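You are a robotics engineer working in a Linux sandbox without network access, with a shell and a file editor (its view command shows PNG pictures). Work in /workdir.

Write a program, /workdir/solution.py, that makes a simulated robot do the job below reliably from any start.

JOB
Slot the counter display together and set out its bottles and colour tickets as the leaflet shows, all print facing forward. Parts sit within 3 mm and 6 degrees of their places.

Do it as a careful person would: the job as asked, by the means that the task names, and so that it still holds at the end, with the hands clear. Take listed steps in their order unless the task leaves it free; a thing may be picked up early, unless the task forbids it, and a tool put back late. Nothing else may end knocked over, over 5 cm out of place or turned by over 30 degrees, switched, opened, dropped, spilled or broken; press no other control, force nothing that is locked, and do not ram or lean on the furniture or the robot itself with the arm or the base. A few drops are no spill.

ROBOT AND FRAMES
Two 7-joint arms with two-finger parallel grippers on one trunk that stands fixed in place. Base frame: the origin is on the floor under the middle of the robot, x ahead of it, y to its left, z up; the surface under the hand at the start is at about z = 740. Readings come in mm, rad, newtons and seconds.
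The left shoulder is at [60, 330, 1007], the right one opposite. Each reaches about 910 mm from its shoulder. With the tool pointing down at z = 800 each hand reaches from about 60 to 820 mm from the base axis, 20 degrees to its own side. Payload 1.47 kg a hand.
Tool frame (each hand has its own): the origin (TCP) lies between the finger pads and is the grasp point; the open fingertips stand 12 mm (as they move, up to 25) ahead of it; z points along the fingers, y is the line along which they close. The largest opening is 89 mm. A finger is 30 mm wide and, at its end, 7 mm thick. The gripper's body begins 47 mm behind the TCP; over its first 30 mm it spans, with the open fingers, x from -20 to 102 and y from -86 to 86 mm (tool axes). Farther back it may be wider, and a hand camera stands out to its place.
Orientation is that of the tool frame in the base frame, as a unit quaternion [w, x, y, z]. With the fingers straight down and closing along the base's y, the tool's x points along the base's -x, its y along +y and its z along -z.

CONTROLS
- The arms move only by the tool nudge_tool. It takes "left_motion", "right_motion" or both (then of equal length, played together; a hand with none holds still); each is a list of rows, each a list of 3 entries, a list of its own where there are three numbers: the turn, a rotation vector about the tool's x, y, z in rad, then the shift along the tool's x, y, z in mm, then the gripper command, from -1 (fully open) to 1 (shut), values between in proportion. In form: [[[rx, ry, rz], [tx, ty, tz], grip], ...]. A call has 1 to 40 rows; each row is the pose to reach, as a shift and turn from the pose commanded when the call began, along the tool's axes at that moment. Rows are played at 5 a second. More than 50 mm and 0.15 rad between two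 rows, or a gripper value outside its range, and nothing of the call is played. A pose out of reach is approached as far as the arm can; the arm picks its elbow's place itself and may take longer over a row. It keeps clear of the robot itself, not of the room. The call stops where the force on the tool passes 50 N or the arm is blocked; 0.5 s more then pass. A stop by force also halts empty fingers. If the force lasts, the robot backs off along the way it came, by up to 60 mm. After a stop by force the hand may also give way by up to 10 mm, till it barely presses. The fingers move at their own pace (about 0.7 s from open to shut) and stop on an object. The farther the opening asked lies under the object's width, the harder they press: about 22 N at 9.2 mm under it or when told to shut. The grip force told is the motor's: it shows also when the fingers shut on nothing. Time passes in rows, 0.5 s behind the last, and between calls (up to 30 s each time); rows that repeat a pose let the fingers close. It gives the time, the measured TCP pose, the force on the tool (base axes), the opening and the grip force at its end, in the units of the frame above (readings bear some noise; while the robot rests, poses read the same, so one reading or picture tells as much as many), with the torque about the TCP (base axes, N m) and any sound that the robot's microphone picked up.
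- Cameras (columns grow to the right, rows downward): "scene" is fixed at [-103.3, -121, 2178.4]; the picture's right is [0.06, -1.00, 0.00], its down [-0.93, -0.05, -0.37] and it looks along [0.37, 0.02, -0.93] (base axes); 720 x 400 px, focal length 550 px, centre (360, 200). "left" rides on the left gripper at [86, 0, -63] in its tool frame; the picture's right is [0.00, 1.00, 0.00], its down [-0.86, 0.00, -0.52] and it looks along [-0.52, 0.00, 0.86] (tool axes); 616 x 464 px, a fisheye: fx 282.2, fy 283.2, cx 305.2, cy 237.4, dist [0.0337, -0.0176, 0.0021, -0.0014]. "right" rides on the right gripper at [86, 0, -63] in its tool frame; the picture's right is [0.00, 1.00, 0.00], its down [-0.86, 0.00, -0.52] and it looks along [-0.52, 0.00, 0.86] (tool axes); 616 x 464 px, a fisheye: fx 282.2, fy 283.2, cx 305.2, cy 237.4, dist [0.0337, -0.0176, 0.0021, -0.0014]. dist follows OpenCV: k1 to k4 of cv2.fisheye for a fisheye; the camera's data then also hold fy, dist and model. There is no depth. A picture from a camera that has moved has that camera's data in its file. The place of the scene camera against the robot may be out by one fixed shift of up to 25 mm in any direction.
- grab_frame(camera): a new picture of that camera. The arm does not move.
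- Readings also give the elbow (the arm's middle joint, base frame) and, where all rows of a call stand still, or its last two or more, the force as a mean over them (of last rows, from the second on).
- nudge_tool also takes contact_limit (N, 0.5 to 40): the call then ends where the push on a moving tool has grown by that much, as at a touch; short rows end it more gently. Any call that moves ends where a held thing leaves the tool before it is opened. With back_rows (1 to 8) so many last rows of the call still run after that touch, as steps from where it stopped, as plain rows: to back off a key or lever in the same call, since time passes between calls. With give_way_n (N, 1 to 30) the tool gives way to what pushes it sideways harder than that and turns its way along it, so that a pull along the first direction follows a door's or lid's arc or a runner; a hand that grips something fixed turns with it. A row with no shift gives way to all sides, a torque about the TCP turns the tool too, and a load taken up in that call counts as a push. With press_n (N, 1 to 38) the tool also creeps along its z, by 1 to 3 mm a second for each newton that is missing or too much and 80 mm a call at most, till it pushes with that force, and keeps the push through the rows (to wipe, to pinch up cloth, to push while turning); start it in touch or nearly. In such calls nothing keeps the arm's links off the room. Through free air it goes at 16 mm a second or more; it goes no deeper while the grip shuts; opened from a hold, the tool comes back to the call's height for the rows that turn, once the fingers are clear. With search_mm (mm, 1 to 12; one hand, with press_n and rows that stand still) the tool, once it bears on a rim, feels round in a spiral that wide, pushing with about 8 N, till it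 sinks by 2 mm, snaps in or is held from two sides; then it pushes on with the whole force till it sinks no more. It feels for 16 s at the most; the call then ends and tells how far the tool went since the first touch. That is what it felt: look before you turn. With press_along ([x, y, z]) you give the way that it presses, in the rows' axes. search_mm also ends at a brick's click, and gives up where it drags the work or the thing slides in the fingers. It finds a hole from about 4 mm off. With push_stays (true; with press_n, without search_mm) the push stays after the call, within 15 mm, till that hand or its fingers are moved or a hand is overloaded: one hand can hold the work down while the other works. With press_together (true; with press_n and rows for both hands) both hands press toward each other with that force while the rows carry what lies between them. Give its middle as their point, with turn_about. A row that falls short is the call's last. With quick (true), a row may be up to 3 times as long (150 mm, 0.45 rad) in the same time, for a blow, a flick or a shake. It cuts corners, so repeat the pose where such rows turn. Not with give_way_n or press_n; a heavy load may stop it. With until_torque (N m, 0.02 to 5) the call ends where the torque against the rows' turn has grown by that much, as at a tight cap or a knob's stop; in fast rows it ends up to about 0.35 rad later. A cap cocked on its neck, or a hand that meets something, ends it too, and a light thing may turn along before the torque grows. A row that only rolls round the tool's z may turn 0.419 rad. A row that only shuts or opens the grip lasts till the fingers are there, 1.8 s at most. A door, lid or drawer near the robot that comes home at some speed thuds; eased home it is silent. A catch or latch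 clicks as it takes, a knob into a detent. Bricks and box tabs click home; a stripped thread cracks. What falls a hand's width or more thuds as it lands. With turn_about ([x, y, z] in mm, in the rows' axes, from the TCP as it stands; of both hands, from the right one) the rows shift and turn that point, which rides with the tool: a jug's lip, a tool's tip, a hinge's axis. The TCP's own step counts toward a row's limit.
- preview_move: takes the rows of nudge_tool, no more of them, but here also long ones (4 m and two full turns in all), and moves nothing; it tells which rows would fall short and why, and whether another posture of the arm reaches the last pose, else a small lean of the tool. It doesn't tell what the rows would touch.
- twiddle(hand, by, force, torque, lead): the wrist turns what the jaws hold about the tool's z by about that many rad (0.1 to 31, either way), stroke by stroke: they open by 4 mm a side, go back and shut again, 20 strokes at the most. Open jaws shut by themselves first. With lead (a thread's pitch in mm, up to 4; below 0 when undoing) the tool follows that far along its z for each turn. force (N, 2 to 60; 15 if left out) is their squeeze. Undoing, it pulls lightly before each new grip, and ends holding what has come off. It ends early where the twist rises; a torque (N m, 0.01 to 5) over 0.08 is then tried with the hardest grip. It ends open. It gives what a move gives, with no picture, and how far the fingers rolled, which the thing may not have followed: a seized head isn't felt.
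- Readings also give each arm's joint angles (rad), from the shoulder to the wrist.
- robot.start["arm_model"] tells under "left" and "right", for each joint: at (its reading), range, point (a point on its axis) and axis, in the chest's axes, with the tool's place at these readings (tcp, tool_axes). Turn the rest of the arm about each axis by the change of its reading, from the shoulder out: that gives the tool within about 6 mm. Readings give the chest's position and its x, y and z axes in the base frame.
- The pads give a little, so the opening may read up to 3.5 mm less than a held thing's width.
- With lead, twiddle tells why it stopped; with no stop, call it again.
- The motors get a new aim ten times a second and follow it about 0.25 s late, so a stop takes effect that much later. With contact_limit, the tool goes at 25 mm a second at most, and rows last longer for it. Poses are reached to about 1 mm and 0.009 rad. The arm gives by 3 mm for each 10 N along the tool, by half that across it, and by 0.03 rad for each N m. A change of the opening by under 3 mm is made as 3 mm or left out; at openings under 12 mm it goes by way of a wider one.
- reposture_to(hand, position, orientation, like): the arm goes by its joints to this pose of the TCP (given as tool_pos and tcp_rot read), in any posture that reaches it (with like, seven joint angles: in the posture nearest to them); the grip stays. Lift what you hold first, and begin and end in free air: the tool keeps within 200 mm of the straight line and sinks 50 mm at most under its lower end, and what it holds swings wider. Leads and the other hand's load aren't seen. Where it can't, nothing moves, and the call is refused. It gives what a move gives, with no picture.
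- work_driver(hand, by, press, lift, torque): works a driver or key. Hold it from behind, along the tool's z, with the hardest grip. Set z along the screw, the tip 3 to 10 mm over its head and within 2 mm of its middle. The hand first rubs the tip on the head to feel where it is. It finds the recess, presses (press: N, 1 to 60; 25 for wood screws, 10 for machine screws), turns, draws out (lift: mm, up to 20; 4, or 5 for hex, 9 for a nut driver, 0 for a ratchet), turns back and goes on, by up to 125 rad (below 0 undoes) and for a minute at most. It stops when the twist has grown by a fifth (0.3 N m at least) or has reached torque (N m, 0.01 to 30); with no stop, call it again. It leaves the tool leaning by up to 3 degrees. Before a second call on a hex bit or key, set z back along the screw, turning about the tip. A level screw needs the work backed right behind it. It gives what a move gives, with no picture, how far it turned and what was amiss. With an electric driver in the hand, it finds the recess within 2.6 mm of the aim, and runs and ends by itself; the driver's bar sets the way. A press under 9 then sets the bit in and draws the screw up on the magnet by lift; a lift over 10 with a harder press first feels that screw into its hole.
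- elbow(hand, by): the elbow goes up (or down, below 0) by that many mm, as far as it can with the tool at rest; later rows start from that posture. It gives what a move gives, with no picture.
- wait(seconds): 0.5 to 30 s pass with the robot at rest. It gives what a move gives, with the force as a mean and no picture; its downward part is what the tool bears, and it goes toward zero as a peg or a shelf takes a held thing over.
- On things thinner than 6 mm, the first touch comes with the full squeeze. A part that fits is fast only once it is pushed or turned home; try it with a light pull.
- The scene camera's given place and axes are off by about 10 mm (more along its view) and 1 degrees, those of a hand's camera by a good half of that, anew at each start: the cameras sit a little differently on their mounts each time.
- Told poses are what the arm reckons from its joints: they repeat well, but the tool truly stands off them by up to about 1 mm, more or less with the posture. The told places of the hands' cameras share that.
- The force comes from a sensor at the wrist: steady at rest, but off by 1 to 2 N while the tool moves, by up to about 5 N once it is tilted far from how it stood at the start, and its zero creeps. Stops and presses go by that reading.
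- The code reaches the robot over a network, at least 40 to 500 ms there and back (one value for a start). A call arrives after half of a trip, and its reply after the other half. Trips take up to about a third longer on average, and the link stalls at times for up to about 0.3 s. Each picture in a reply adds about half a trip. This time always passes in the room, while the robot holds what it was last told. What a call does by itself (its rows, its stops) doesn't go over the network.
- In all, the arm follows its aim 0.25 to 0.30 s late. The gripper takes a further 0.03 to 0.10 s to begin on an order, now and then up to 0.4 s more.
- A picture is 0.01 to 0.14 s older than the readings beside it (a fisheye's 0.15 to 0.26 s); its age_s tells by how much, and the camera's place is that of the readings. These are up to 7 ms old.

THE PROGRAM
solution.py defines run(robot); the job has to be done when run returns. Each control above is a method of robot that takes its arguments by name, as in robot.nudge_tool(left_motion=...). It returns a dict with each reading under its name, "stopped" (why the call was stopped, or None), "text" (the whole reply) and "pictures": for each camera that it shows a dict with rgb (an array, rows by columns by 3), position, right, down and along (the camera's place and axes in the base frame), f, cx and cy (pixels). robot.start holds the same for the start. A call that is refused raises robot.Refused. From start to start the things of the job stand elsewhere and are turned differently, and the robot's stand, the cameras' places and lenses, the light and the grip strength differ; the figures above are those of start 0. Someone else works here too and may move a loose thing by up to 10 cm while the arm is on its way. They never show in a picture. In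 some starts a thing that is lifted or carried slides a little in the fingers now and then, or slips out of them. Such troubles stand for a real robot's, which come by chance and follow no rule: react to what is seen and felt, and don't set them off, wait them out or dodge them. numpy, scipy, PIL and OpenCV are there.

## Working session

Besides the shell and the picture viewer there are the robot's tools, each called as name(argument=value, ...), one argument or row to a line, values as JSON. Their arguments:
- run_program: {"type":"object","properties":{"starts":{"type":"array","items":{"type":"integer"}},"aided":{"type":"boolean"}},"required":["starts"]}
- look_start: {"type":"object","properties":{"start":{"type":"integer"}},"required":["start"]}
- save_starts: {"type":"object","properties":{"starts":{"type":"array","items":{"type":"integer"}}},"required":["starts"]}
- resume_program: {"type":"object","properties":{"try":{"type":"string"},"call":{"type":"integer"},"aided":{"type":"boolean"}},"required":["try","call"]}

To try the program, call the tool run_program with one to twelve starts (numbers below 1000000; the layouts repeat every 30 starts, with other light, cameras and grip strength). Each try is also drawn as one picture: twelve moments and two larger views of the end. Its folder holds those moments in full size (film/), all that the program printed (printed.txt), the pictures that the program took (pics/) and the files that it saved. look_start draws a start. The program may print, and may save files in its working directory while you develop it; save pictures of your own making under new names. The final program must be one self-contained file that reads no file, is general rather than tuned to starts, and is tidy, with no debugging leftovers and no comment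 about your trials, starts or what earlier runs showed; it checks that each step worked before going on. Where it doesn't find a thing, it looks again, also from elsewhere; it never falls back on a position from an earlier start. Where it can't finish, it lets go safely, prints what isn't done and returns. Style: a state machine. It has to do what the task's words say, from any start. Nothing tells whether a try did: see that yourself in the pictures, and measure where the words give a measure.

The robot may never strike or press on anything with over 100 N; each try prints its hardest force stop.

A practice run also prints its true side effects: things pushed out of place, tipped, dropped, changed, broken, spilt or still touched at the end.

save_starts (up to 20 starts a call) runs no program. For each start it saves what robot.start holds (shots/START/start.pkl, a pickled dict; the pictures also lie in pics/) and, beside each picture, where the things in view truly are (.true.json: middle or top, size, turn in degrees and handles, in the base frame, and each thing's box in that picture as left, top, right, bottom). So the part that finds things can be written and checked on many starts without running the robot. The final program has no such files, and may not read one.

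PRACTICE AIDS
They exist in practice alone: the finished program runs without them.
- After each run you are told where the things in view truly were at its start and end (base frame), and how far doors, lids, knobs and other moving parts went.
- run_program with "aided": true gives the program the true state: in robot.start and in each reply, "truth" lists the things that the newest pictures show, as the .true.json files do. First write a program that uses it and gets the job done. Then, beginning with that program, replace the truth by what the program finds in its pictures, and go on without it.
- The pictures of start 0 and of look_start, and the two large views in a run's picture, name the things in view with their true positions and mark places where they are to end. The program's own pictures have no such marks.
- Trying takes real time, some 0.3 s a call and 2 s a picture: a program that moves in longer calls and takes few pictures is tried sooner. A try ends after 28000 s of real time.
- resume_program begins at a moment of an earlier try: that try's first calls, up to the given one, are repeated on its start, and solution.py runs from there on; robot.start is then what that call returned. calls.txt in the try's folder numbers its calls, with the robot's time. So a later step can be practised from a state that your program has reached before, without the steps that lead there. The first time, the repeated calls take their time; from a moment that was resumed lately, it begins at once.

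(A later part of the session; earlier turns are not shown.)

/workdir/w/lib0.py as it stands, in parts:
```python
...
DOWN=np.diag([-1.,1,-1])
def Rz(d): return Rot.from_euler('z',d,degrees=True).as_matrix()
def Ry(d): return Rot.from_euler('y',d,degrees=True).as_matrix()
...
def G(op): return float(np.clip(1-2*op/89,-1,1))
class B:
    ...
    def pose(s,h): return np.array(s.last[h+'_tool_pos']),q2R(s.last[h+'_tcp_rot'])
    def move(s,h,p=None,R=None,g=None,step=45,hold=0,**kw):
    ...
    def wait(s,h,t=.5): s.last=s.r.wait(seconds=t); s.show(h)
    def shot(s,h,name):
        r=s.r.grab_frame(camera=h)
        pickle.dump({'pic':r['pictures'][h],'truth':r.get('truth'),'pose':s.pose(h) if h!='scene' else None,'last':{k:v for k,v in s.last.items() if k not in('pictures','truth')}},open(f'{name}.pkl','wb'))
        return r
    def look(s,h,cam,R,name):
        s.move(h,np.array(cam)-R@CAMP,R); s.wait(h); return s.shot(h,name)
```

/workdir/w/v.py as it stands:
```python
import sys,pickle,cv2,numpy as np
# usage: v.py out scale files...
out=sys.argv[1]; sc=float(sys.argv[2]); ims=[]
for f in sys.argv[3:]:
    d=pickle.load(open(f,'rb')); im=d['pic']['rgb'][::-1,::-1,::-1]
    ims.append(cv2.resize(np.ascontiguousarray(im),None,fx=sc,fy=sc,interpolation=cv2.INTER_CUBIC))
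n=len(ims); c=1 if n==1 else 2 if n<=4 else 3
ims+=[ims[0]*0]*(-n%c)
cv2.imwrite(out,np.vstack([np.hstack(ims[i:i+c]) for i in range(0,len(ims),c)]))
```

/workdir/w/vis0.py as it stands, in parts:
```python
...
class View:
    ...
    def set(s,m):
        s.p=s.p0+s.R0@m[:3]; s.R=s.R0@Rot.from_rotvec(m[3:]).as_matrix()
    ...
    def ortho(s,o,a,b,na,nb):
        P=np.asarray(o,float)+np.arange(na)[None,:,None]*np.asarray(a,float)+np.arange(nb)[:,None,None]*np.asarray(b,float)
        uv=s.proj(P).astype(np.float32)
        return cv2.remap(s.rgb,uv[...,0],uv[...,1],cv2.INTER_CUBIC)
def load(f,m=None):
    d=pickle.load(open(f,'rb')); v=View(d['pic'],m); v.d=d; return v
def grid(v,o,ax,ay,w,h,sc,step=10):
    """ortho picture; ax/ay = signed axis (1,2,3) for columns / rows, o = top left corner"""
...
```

View /workdir/w/a.png

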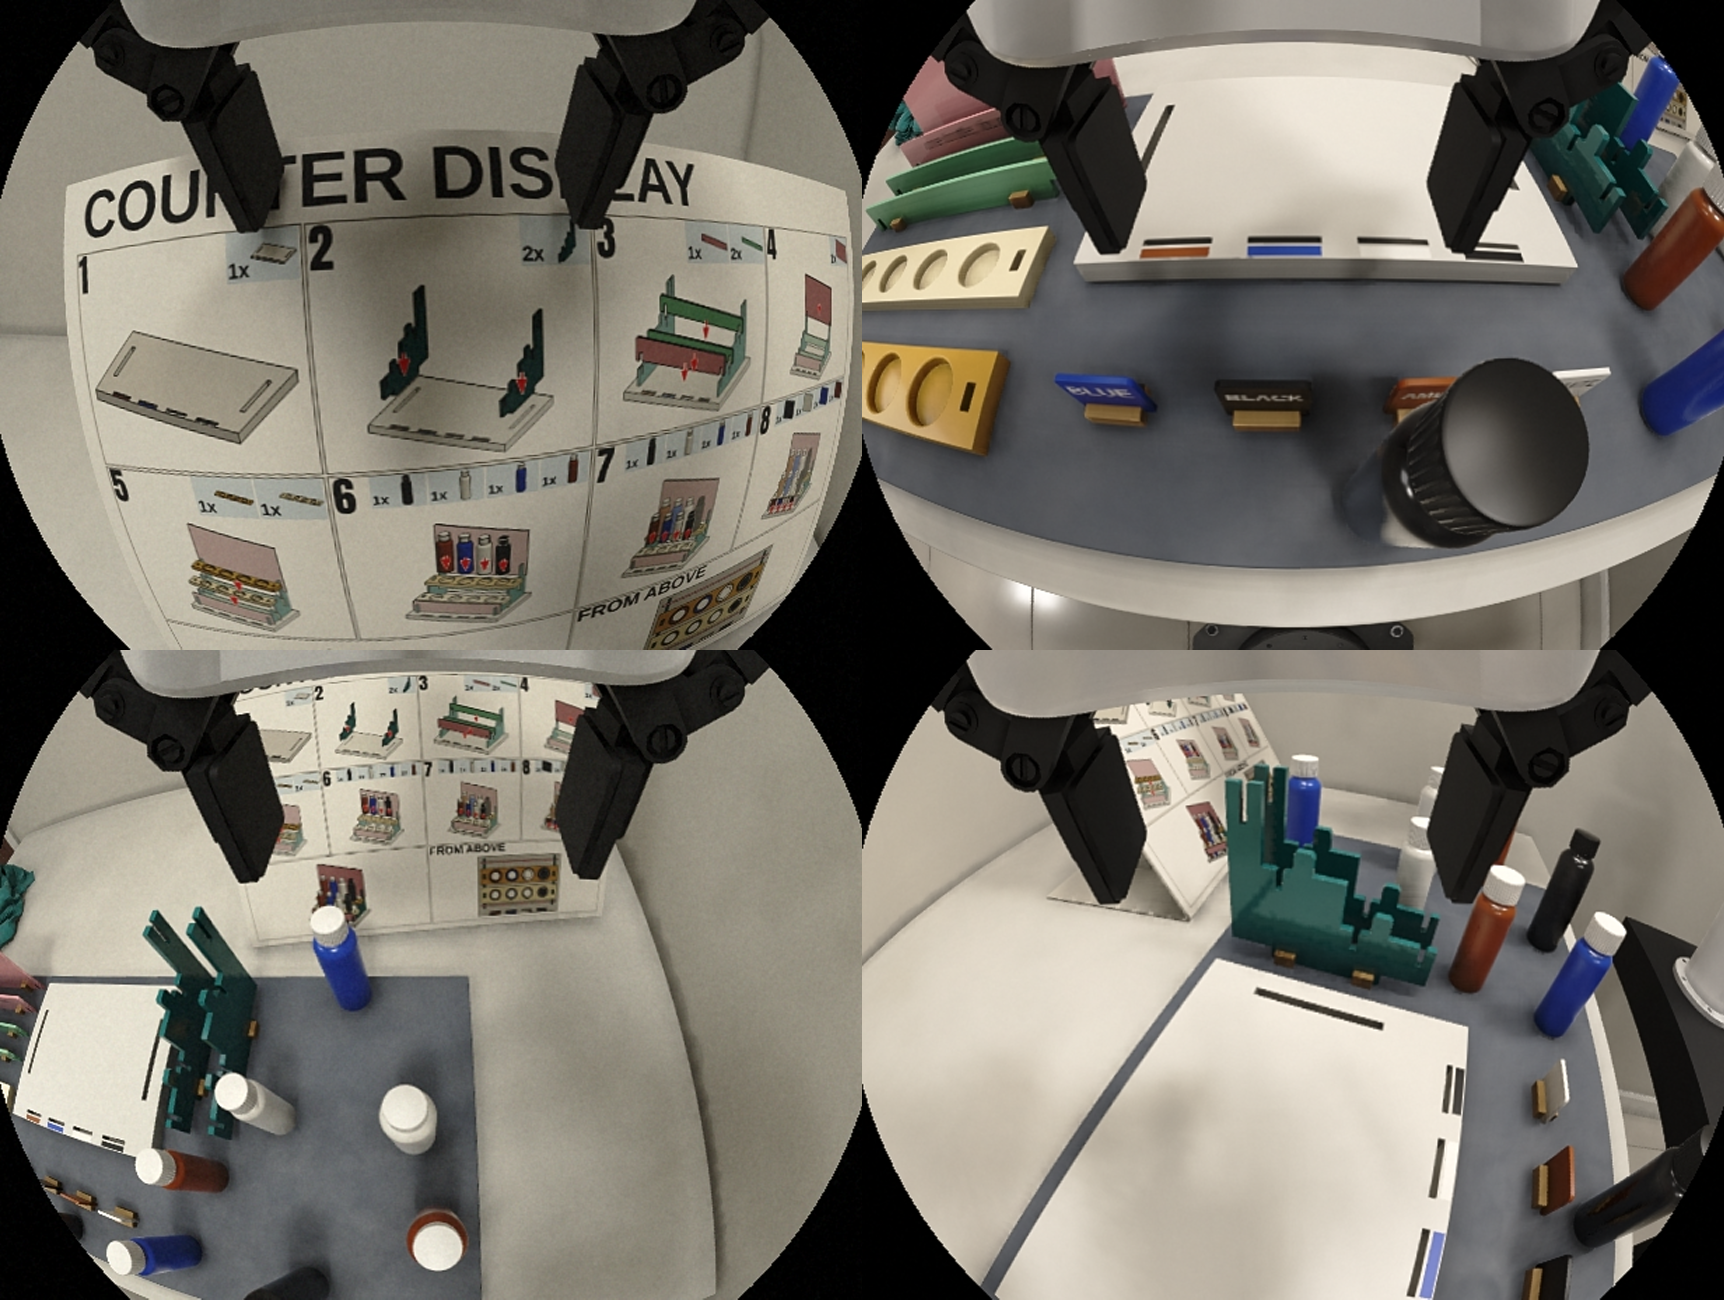

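View /workdir/w/b.png

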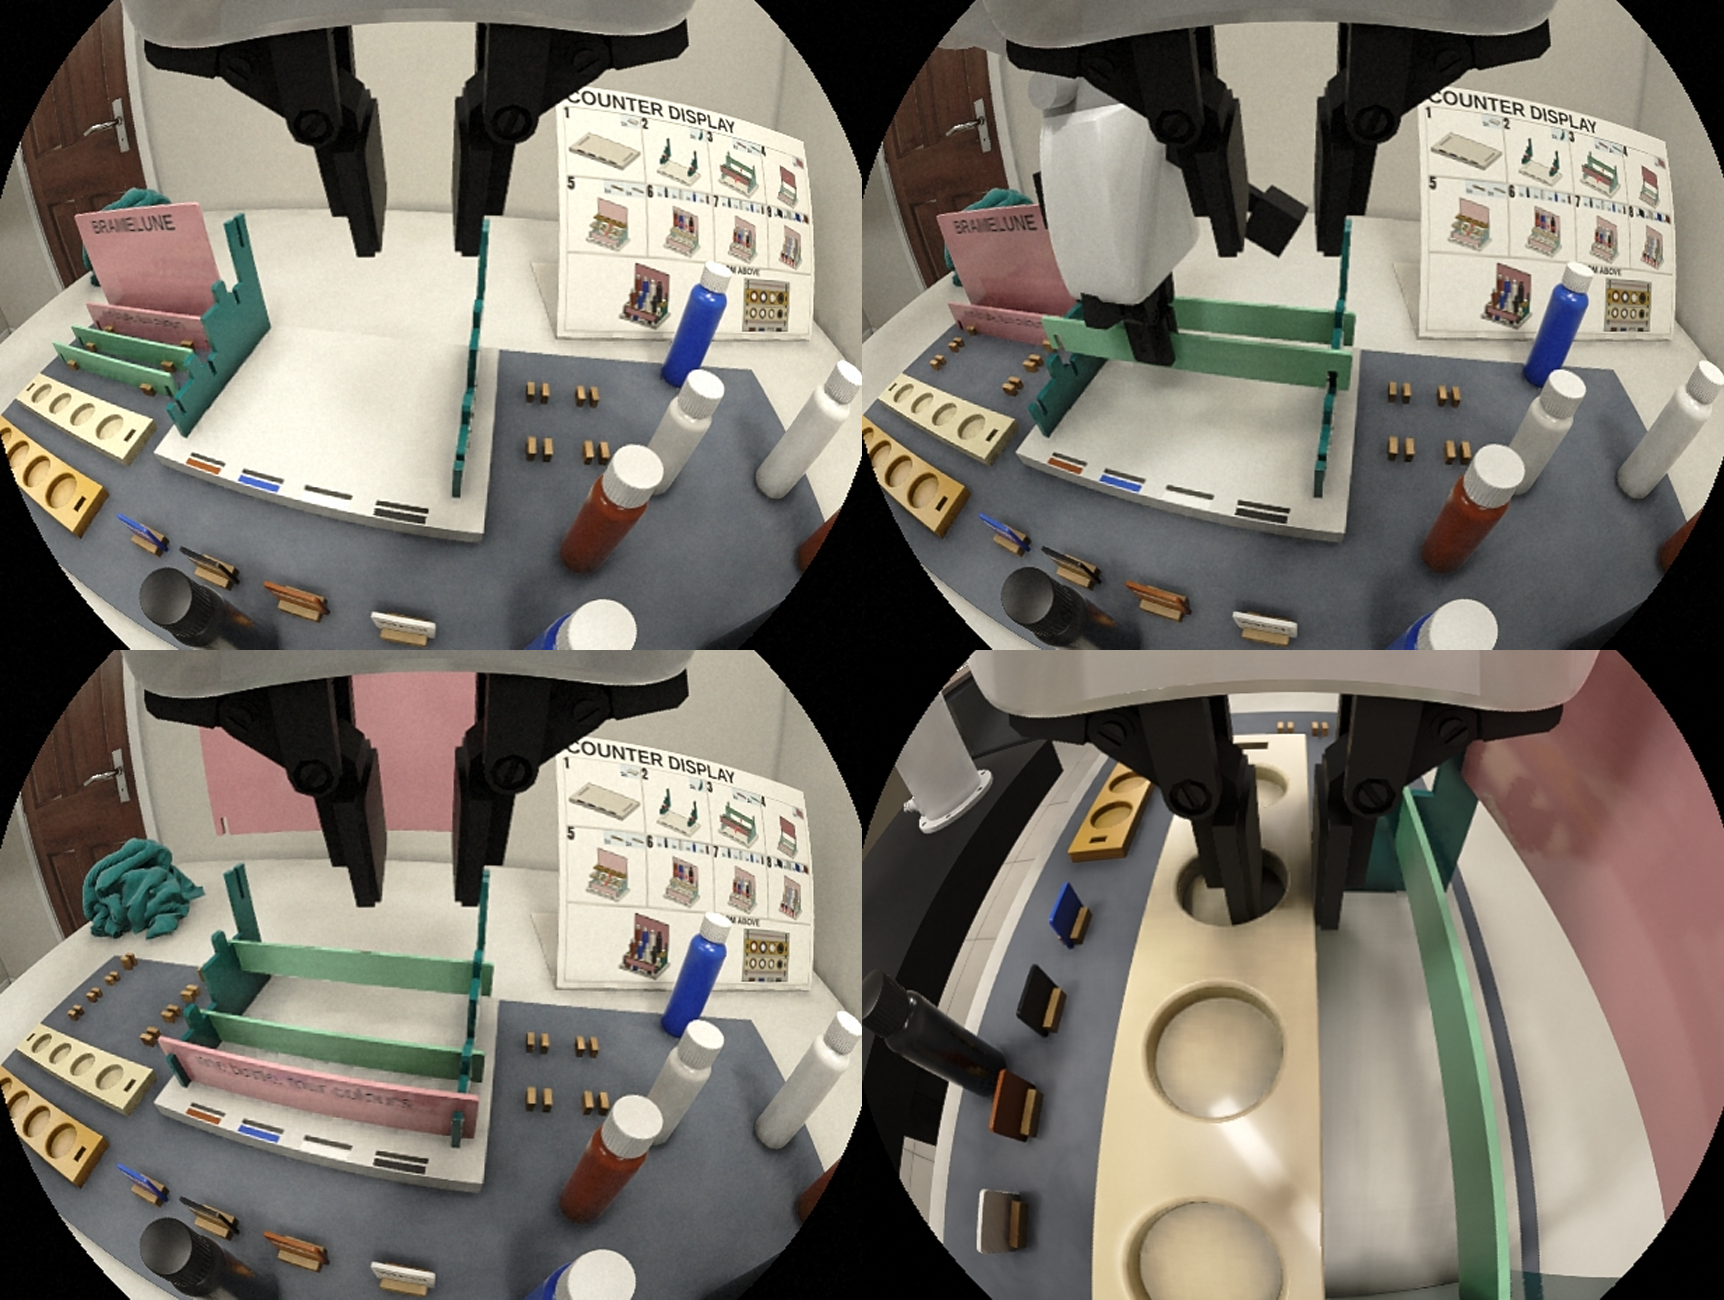

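```bash
cd /workdir
python - <<'E'
import json
seen=set()
for c in ('left','right'):
  d=json.load(open(f'shots/8/pics/000_{c}.true.json'))
  for t in d['things']:
    if t['name'] not in seen or t['tilt']>5: seen.add(t['name']); print(t)
print({k:v for k,v in d.items() if k!='things'})
import pickle
s=pickle.load(open('shots/8/start.pkl','rb')); print({k:v for k,v in s['pictures']['left'].items() if k!='rgb'})
E
cd w; python - <<'E'
from vis0 import *
x=np.load('cal0.npy'); print(x[:14].round(2))
v=load('../runs/003_start0/panel0.pkl'); 
m=x[14:20] if v.d['pose'][0][1]==v.d['last']['left_tool_pos'][1] else x[20:26]
v.set(m)
a=grid(v,[650,-172,900],-1,-3,190,160,5)
v=load('../runs/008_start0/o0.pkl',x[20:26]); print(v.p)
n=np.array([499,-267,0])-v.p; n[2]=0; n/=np.linalg.norm(n); t=np.array([n[1],-n[0],0])
ims=[]
for c in ([436,-205],[499,-267],[626,-328]):
    n=np.r_[c,0]-v.p; n[2]=0; n/=np.linalg.norm(n); t=np.array([n[1],-n[0],0])
    ims.append(v.ortho(np.r_[c,895]-t*30,t/5,[0,0,-.2],300,800)[...,::-1])
cv2.imwrite('a.png',np.hstack([a]+ims))
E
```

```text
{'name': 'stepped side panel', 'centre': [652.0, -25.0, 819.0], 'size': [6.0, 160.0, 142.0], 'yaw': -90.0, 'tilt': 0, 'foot_top_z': [748.0, 890.0], 'box': [167, 237, 197, 310]}
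{'name': 'tall header sign', 'centre': [725.0, 435.0, 828.0], 'size': [248.0, 4.0, 160.0], 'yaw': -90.0, 'tilt': 2, 'foot_top_z': [748.0, 908.0], 'box': [355, 290, 503, 366]}
{'name': 'low front sign', 'centre': [690.0, 435.0, 770.0], 'size': [248.0, 4.0, 44.0], 'yaw': -90.0, 'tilt': 0, 'foot_top_z': [748.0, 792.0], 'box': [360, 279, 479, 302]}
{'name': 'cross rail', 'centre': [652.0, 435.0, 764.0], 'size': [248.0, 4.0, 32.0], 'yaw': -90.0, 'tilt': 0, 'foot_top_z': [748.0, 779.0], 'box': [362, 266, 482, 282]}
{'name': 'cream display tier', 'centre': [548.0, 435.0, 754.0], 'size': [248.0, 50.0, 12.0], 'yaw': -90.0, 'tilt': 0, 'foot_top_z': [748.0, 760.0], 'box': [367, 207, 498, 237]}
{'name': 'small dummy bottle', 'centre': [528.0, -49.0, 800.0], 'size': [32.0, 32.0, 104.0], 'yaw': 11.0, 'tilt': 0, 'foot_top_z': [748.0, 852.0], 'box': [127, 205, 169, 253]}
{'name': 'small dummy bottle', 'centre': [597.0, -348.0, 756.0], 'size': [32.0, 32.0, 104.0], 'yaw': 0.0, 'tilt': 90, 'foot_top_z': [733.0, 778.0], 'box': [47, 239, 81, 255]}
{'name': 'gold display tier', 'centre': [466.0, 435.0, 754.0], 'size': [248.0, 50.0, 12.0], 'yaw': -90.0, 'tilt': 0, 'foot_top_z': [748.0, 760.0], 'box': [372, 158, 511, 199]}
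{'name': 'tall dummy bottle', 'centre': [439.0, -212.0, 812.0], 'size': [37.0, 37.0, 127.0], 'yaw': -116.0, 'tilt': 0, 'foot_top_z': [748.0, 875.0], 'box': [31, 163, 89, 212]}
{'name': 'small dummy bottle', 'centre': [597.0, -348.0, 756.0], 'size': [32.0, 32.0, 104.0], 'yaw': 0.0, 'tilt': 90, 'foot_top_z': [733.0, 778.0], 'box': [137, 261, 203, 286]}
{'time_s': 0.0}
{'position': array([ 327.9,  205. , 1157.9]), 'right': array([0.0018, 1.    , 0.0019]), 'down': array([ 0.8546, -0.0025,  0.5194]), 'along': array([ 5.194e-01,  8.000e-04, -8.546e-01]), 'f': 282.2, 'cx': 305.2, 'cy': 237.4, 'fy': 283.2, 'dist': array([ 0.0337, -0.0176,  0.0021, -0.0014]), 'model': 'fisheye', 'age_s': 0.243}
[532.37  -4.72 766.82  -0.    95.   132.02   9.05 112.03  45.39   3.4
 -83.94  51.95   1.98  17.46]Traceback (most recent call last):
  File "<stdin>", line 4, in <module>
KeyError: 'last'
```

View /workdir/w/a.png

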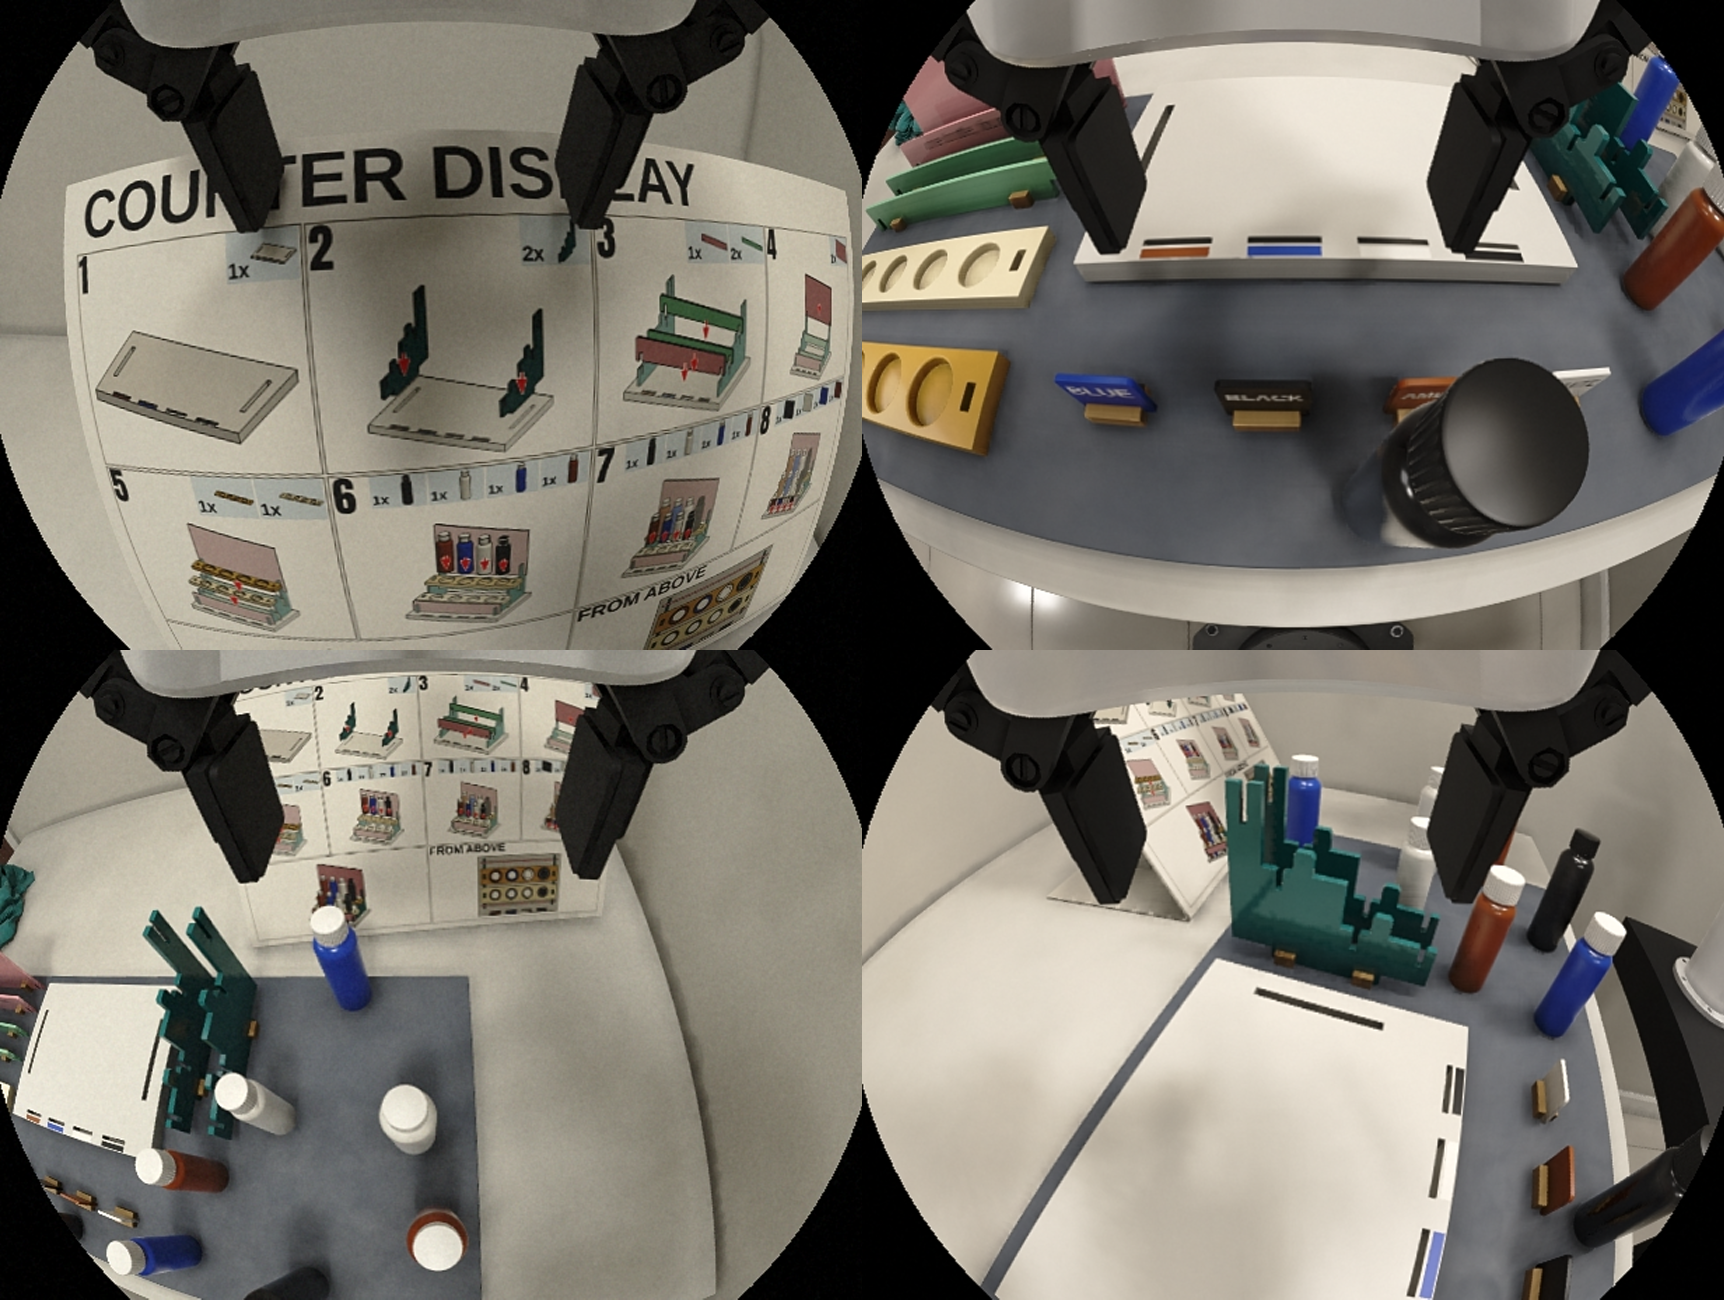

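```bash
cd /workdir/w; grep -n "panel0\|r3\|tick0" ../runs/003_start0/solution.py; python - <<'E'
from vis0 import *
x=np.load('cal0.npy')
v=load('../runs/003_start0/panel0.pkl',x[14:20]); print(v.p)
a=grid(v,[650,-172,900],-1,-3,190,160,5)
v=load('../runs/008_start0/o0.pkl',x[20:26]); print(v.p)
ims=[]
for c in ([436,-205],[499,-267],[626,-328]):
    n=np.r_[c,0]-v.p; n[2]=0; n/=np.linalg.norm(n); t=np.array([n[1],-n[0],0])
    ims.append(v.ortho(np.r_[c,895]-t*30,t/5,[0,0,-.2],300,800)[...,::-1])
cv2.imwrite('a.png',np.hstack([a]+ims))
E
```

```text
37:    b.look('right',[450,-400,1100],DOWN,'r3')
40:    b.look('left',[320,20,900],DOWN,'tick0')
44:    b.look('left',[552,30,930],Rz(-90)@Ry(-20)@DOWN,'panel0')
[507.13606185  57.74178749 963.34584054]
[ 323.89188774 -126.36355186 1002.15125528]
```

View /workdir/w/a.png

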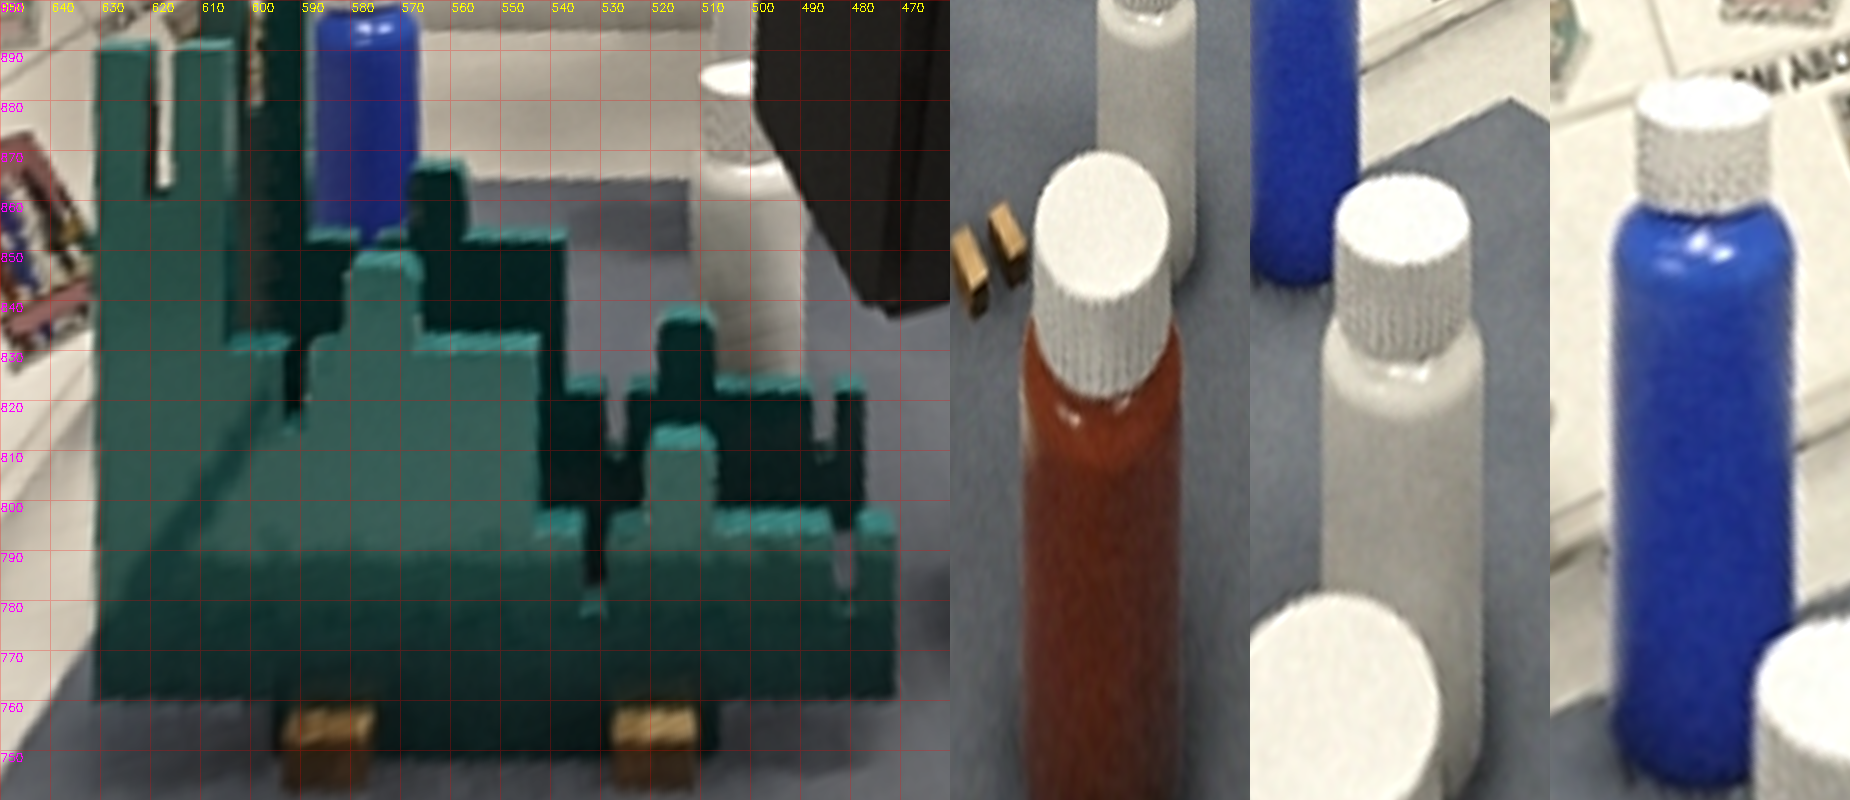

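```bash
cd /workdir; cat w/lib0.py > solution.py; cat >> solution.py <<'E'

def mv(b,h,p,R=None,**kw):
    R=b.cmd[h][1] if R is None else R
    b.cmd[h]=b.pose(h); return b.move(h,p,R,**kw)
def run(robot):
    import sys
    out=sys.stdout; sys.stdout=open('log.txt','w')
    b=B(robot); h='right'
    b.move('left',[450,300,1050])
    R=Rz(-90)@Ry(70)@DOWN
    mv(b,h,[409,-510,1000],Rz(-90)@DOWN); mv(b,h,[409,-510,950],R); b.look(h,[409,-540,880],R,'side_tall')
    mv(b,h,[409,-510,980],R)
    R=Rz(-170)@Ry(30)@DOWN
    mv(b,h,[409,-408,950],R,g=G(50)); b.wait(h); b.shot(h,'hover_tall'); mv(b,h,[409,-408,900],R); mv(b,h,[409,-408,873],R,step=5,contact_limit=3); b.move(h,g=1,hold=3); b.shot(h,'held_tall0')
    mv(b,h,[409,-408,930],R); b.wait(h); b.shot(h,'held_tall1'); mv(b,h,[409,-408,885],R); mv(b,h,[409,-408,868],R,step=2,contact_limit=2); b.move(h,g=G(50),hold=3); mv(b,h,[409,-408,980],R)
    R=Rz(-90)@Ry(70)@DOWN
    mv(b,h,[358,-181,1000],Rz(-90)@Ry(40)@DOWN,g=-1); b.look(h,[358,-230,1000],Rz(-90)@Ry(40)@DOWN,'top_small')
    mv(b,h,[400,-300,1050],Rz(-10)@DOWN)
    h='left'
    R=Rz(90)@Ry(70)@DOWN
    mv(b,h,[334,130,1000],Rz(90)@DOWN); mv(b,h,[300,100,950],R); b.look(h,[300,110,900],R,'side_small')
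    mv(b,h,[300,100,1000],R)
    R=Ry(-20)@DOWN
    mv(b,h,[365,91,950],R,g=G(44)); mv(b,h,[365,91,830],R,step=20); b.wait(h); b.shot(h,'tick_hover'); mv(b,h,[365,91,800],R); mv(b,h,[365,91,782],R,step=3,contact_limit=3); b.shot(h,'tick_open'); b.move(h,g=1,hold=3)
    mv(b,h,[365,91,830],R,step=10); b.wait(h); b.shot(h,'tick_held'); mv(b,h,[441,21,830],R); mv(b,h,[441,21,815],R); mv(b,h,[441,21,808],R); b.wait(h); b.shot(h,'tick_over')
    mv(b,h,[441,21,785],R,step=2,contact_limit=2); b.wait(h); b.shot(h,'tick_in'); b.move(h,g=G(42),hold=3); mv(b,h,[441,21,850],R,step=15); mv(b,h,[420,21,860],R); b.wait(h); b.shot(h,'tick_done')
    mv(b,h,[450,300,1050])
    sys.stdout.flush(); sys.stdout=out
E
```

```text
(no output)
```

run_program(
  starts=[0],
)

```text
start 0: the program ran to its end; ended at 79 s after 57 calls; force stops 0; side effects: none; picture: runs/010_start0/film.png
truly, at the start (base frame, mm): stepped side panel middle [552.0, -175.0, 819.0], turned -90.0 degrees; stepped side panel middle [552.0, -221.0, 819.0], turned -90.0 degrees; tall header sign middle [625.0, 285.0, 828.0], turned -90.0 degrees; low front sign middle [590.0, 285.0, 770.0], turned -90.0 degrees; cross rail middle [552.0, 285.0, 764.0], turned -90.0 degrees; cross rail middle [514.0, 285.0, 764.0], turned -90.0 degrees; cream display tier middle [448.0, 285.0, 754.0], turned -90.0 degrees; small dummy bottle middle [436.0, -205.0, 800.0], turned 144.0 degrees; small dummy bottle middle [358.0, -181.0, 800.0], turned -90.0 degrees; small dummy bottle middle [499.0, -267.0, 800.0], turned 12.0 degrees; small dummy bottle middle [334.0, -17.0, 800.0], turned 128.0 degrees; gold display tier middle [366.0, 285.0, 754.0], turned -90.0 degrees; tall dummy bottle middle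 [409.0, -408.0, 812.0], turned -12.0 degrees; tall dummy bottle middle [626.0, -328.0, 812.0], turned -16.0 degrees; tall dummy bottle middle [490.0, -390.0, 812.0], turned 96.0 degrees; tall dummy bottle middle [348.0, -301.0, 812.0], turned -115.0 degrees
truly, at the end (base frame, mm): stepped side panel middle [552.0, -175.0, 819.0], turned -90.0 degrees; stepped side panel middle [552.0, -221.0, 819.0], turned -90.0 degrees; tall header sign middle [625.0, 285.0, 828.0], turned -90.0 degrees; low front sign middle [590.0, 285.0, 770.0], turned -90.0 degrees; cross rail middle [552.0, 285.0, 764.0], turned -90.0 degrees; cross rail middle [514.0, 285.0, 764.0], turned -90.0 degrees; cream display tier middle [448.0, 285.0, 754.0], turned -90.0 degrees; small dummy bottle middle [436.0, -205.0, 800.0], turned 144.0 degrees; small dummy bottle middle [358.0, -181.0, 800.0], turned -90.0 degrees; small dummy bottle middle [499.0, -267.0, 800.0], turned 12.0 degrees; small dummy bottle middle [334.0, -17.0, 800.0], turned 128.0 degrees; gold display tier middle [366.0, 285.0, 754.0], turned -90.0 degrees; tall dummy bottle middle [410.0, -406.0, 812.0], turned -12.0 degrees; tall dummy bottle middle [626.0, -328.0, 812.0], turned -16.0 degrees; tall dummy bottle middle [490.0, -390.0, 812.0], turned 96.0 degrees; tall dummy bottle middle [348.0, -301.0, 812.0], turned -115.0 degrees
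```

```bash
cd /workdir/w; D=../runs/010_start0; cut -c1-175 $D/log.txt | sed -n '9,20p;34,52p'; python v.py a.png 1 $D/{side_tall,hover_tall,held_tall1,side_small,tick_hover,tick_held,tick_over,tick_in,tick_done}.pkl
```

```text
15.7 right [ 409. -408.  900.] err [0.8 0.2 1.1] rot [ 1  0 -7] None F [-0.3, 0.3, 0.1] T [-0.03, -0.03, -0.02] op 49.9 0.0 j7 -0.436
17.6 right [ 409. -408.  873.] err [-0.6 -0.8 -0.6] rot [0 0 2] None F [-0.6, 0.0, 0.0] T [0.0, -0.07, 0.0] op 49.9 0.0 j7 -0.497
19.5 right [ 409. -408.  873.] err [-0.6 -0.8 -0.6] rot [-4  1  3] None F [-0.4, 0.1, 0.0] T [-0.02, -0.05, -0.01] op 34.4 21.6 j7 -0.492
20.8 right [ 409. -408.  930.] err [-0.3  0.5  0.4] rot [2 0 2] None F [-0.1, 0.1, 0.1] T [-0.01, 0.0, 0.01] op 34.4 21.8 j7 -0.417
22.0 right [ 409. -408.  930.] err [-0.1  0.5  0. ] rot [2 0 2] None F [-0.5, 0.1, -0.2] T [-0.01, -0.06, -0.01] op 34.4 22.1 j7 -0.417
23.3 right [ 409. -408.  885.] err [ 0.2  0.3 -0.4] rot [-4  2 -6] None F [-0.2, 0.2, -0.2] T [-0.03, -0.02, -0.02] op 34.4 21.5 j7 -0.461
25.9 right [ 409.5 -408.2  872.3] err [0. 0. 0.] rot [0 0 0] stopped in row 9 (right hand): the force on the tool changed by as much as was asked; the commanded pose now lies 
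27.6 right [ 409.5 -408.2  872.3] err [0.  0.  0.1] rot [-1  0 -2] None F [-0.3, 0.5, 0.3] T [-0.06, -0.01, -0.03] op 50.4 0.1 j7 -0.506
28.9 right [ 409. -408.  980.] err [-0.5 -0.1  0.3] rot [1 4 0] None F [-0.2, -0.2, -0.2] T [0.02, -0.04, 0.0] op 50.4 0.1 j7 -0.379
31.8 right [ 358. -181. 1000.] err [-0.2  0.4 -1.4] rot [-1 -2  1] None F [0.0, -0.1, 0.2] T [0.0, -0.01, -0.01] op 88.8 0.0 j7 -1.279
33.1 right [ 358.  -255.4  896.5] err [ 0.4 -0.  -1.9] rot [3 0 1] None F [-0.1, 0.0, 0.1] T [-0.01, -0.02, -0.02] op 88.8 0.1 j7 -1.588
34.3 right [ 358.  -255.4  896.5] err [ 0.4  0.1 -1. ] rot [-1 -2  1] None F [-0.5, 0.1, 0.2] T [-0.03, -0.05, -0.05] op 88.8 0.0 j7 -1.583
62.2 left [365.  91. 830.] err [-0.4 -0.1  0.2] rot [6 1 1] None F [-0.1, 0.5, 0.0] T [-0.06, -0.02, -0.02] op 33.9 21.9 j7 -2.091
63.9 left [441.  21. 830.] err [1.  0.1 0.2] rot [-4  1 -3] None F [0.0, 0.2, 0.1] T [-0.02, 0.01, 0.0] op 33.9 21.6 j7 -1.695
64.8 left [441.  21. 815.] err [-0.3 -0.1 -0.3] rot [-4  1 -1] None F [0.0, 0.2, 0.4] T [-0.03, 0.03, 0.0] op 33.9 22.2 j7 -1.628
65.7 left [441.  21. 808.] err [ 0.  -0.1  1. ] rot [ 6 -1  1] None F [0.0, 0.5, -0.2] T [-0.07, -0.02, -0.02] op 33.9 21.7 j7 -1.606
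66.8 left [441.  21. 808.] err [-0.3  0.   0.9] rot [6 1 1] None F [0.1, 0.2, -0.1] T [-0.03, 0.0, -0.01] op 33.9 21.5 j7 -1.606
69.0 left [441.3  21.  799.8] err [0. 0. 0.] rot [0 0 0] stopped in row 7 (left hand): the force on the tool changed by as much as was asked; the commanded pose now lies on th
70.2 left [441.3  21.  799.8] err [ 0.  -0.1 -0.1] rot [0 0 0] None F [0.3, 0.3, -0.2] T [-0.04, 0.01, 0.0] op 33.9 22.1 j7 -1.571
72.1 left [441.3  21.  799.8] err [ 0.   0.  -0.1] rot [-10  -2  -2] None F [0.0, 0.5, -0.3] T [-0.08, -0.02, -0.02] op 41.9 0.0 j7 -1.567
73.6 left [441.  21. 850.] err [ 0.1  0.  -0.3] rot [ 4 -1  1] None F [-0.1, 0.4, -0.4] T [-0.06, -0.05, -0.02] op 41.9 0.0 j7 -1.78
74.7 left [420.  21. 860.] err [-0.5 -0.4  0.4] rot [ 4 -1  1] None F [0.1, 0.2, -0.2] T [-0.02, -0.01, 0.0] op 41.9 0.1 j7 -1.843
75.8 left [420.  21. 860.] err [-0.3 -0.5  0.4] rot [ 4 -1  1] None F [0.0, 0.0, 0.0] T [0.0, -0.01, 0.0] op 41.9 0.0 j7 -1.843
78.5 left [ 450.  300. 1050.] err [-1.8  1.2 -0.4] rot [-1 -1  6] None F [-0.4, 0.3, 0.0] T [-0.04, -0.06, -0.01] op 41.9 0.0 j7 -2.978
```

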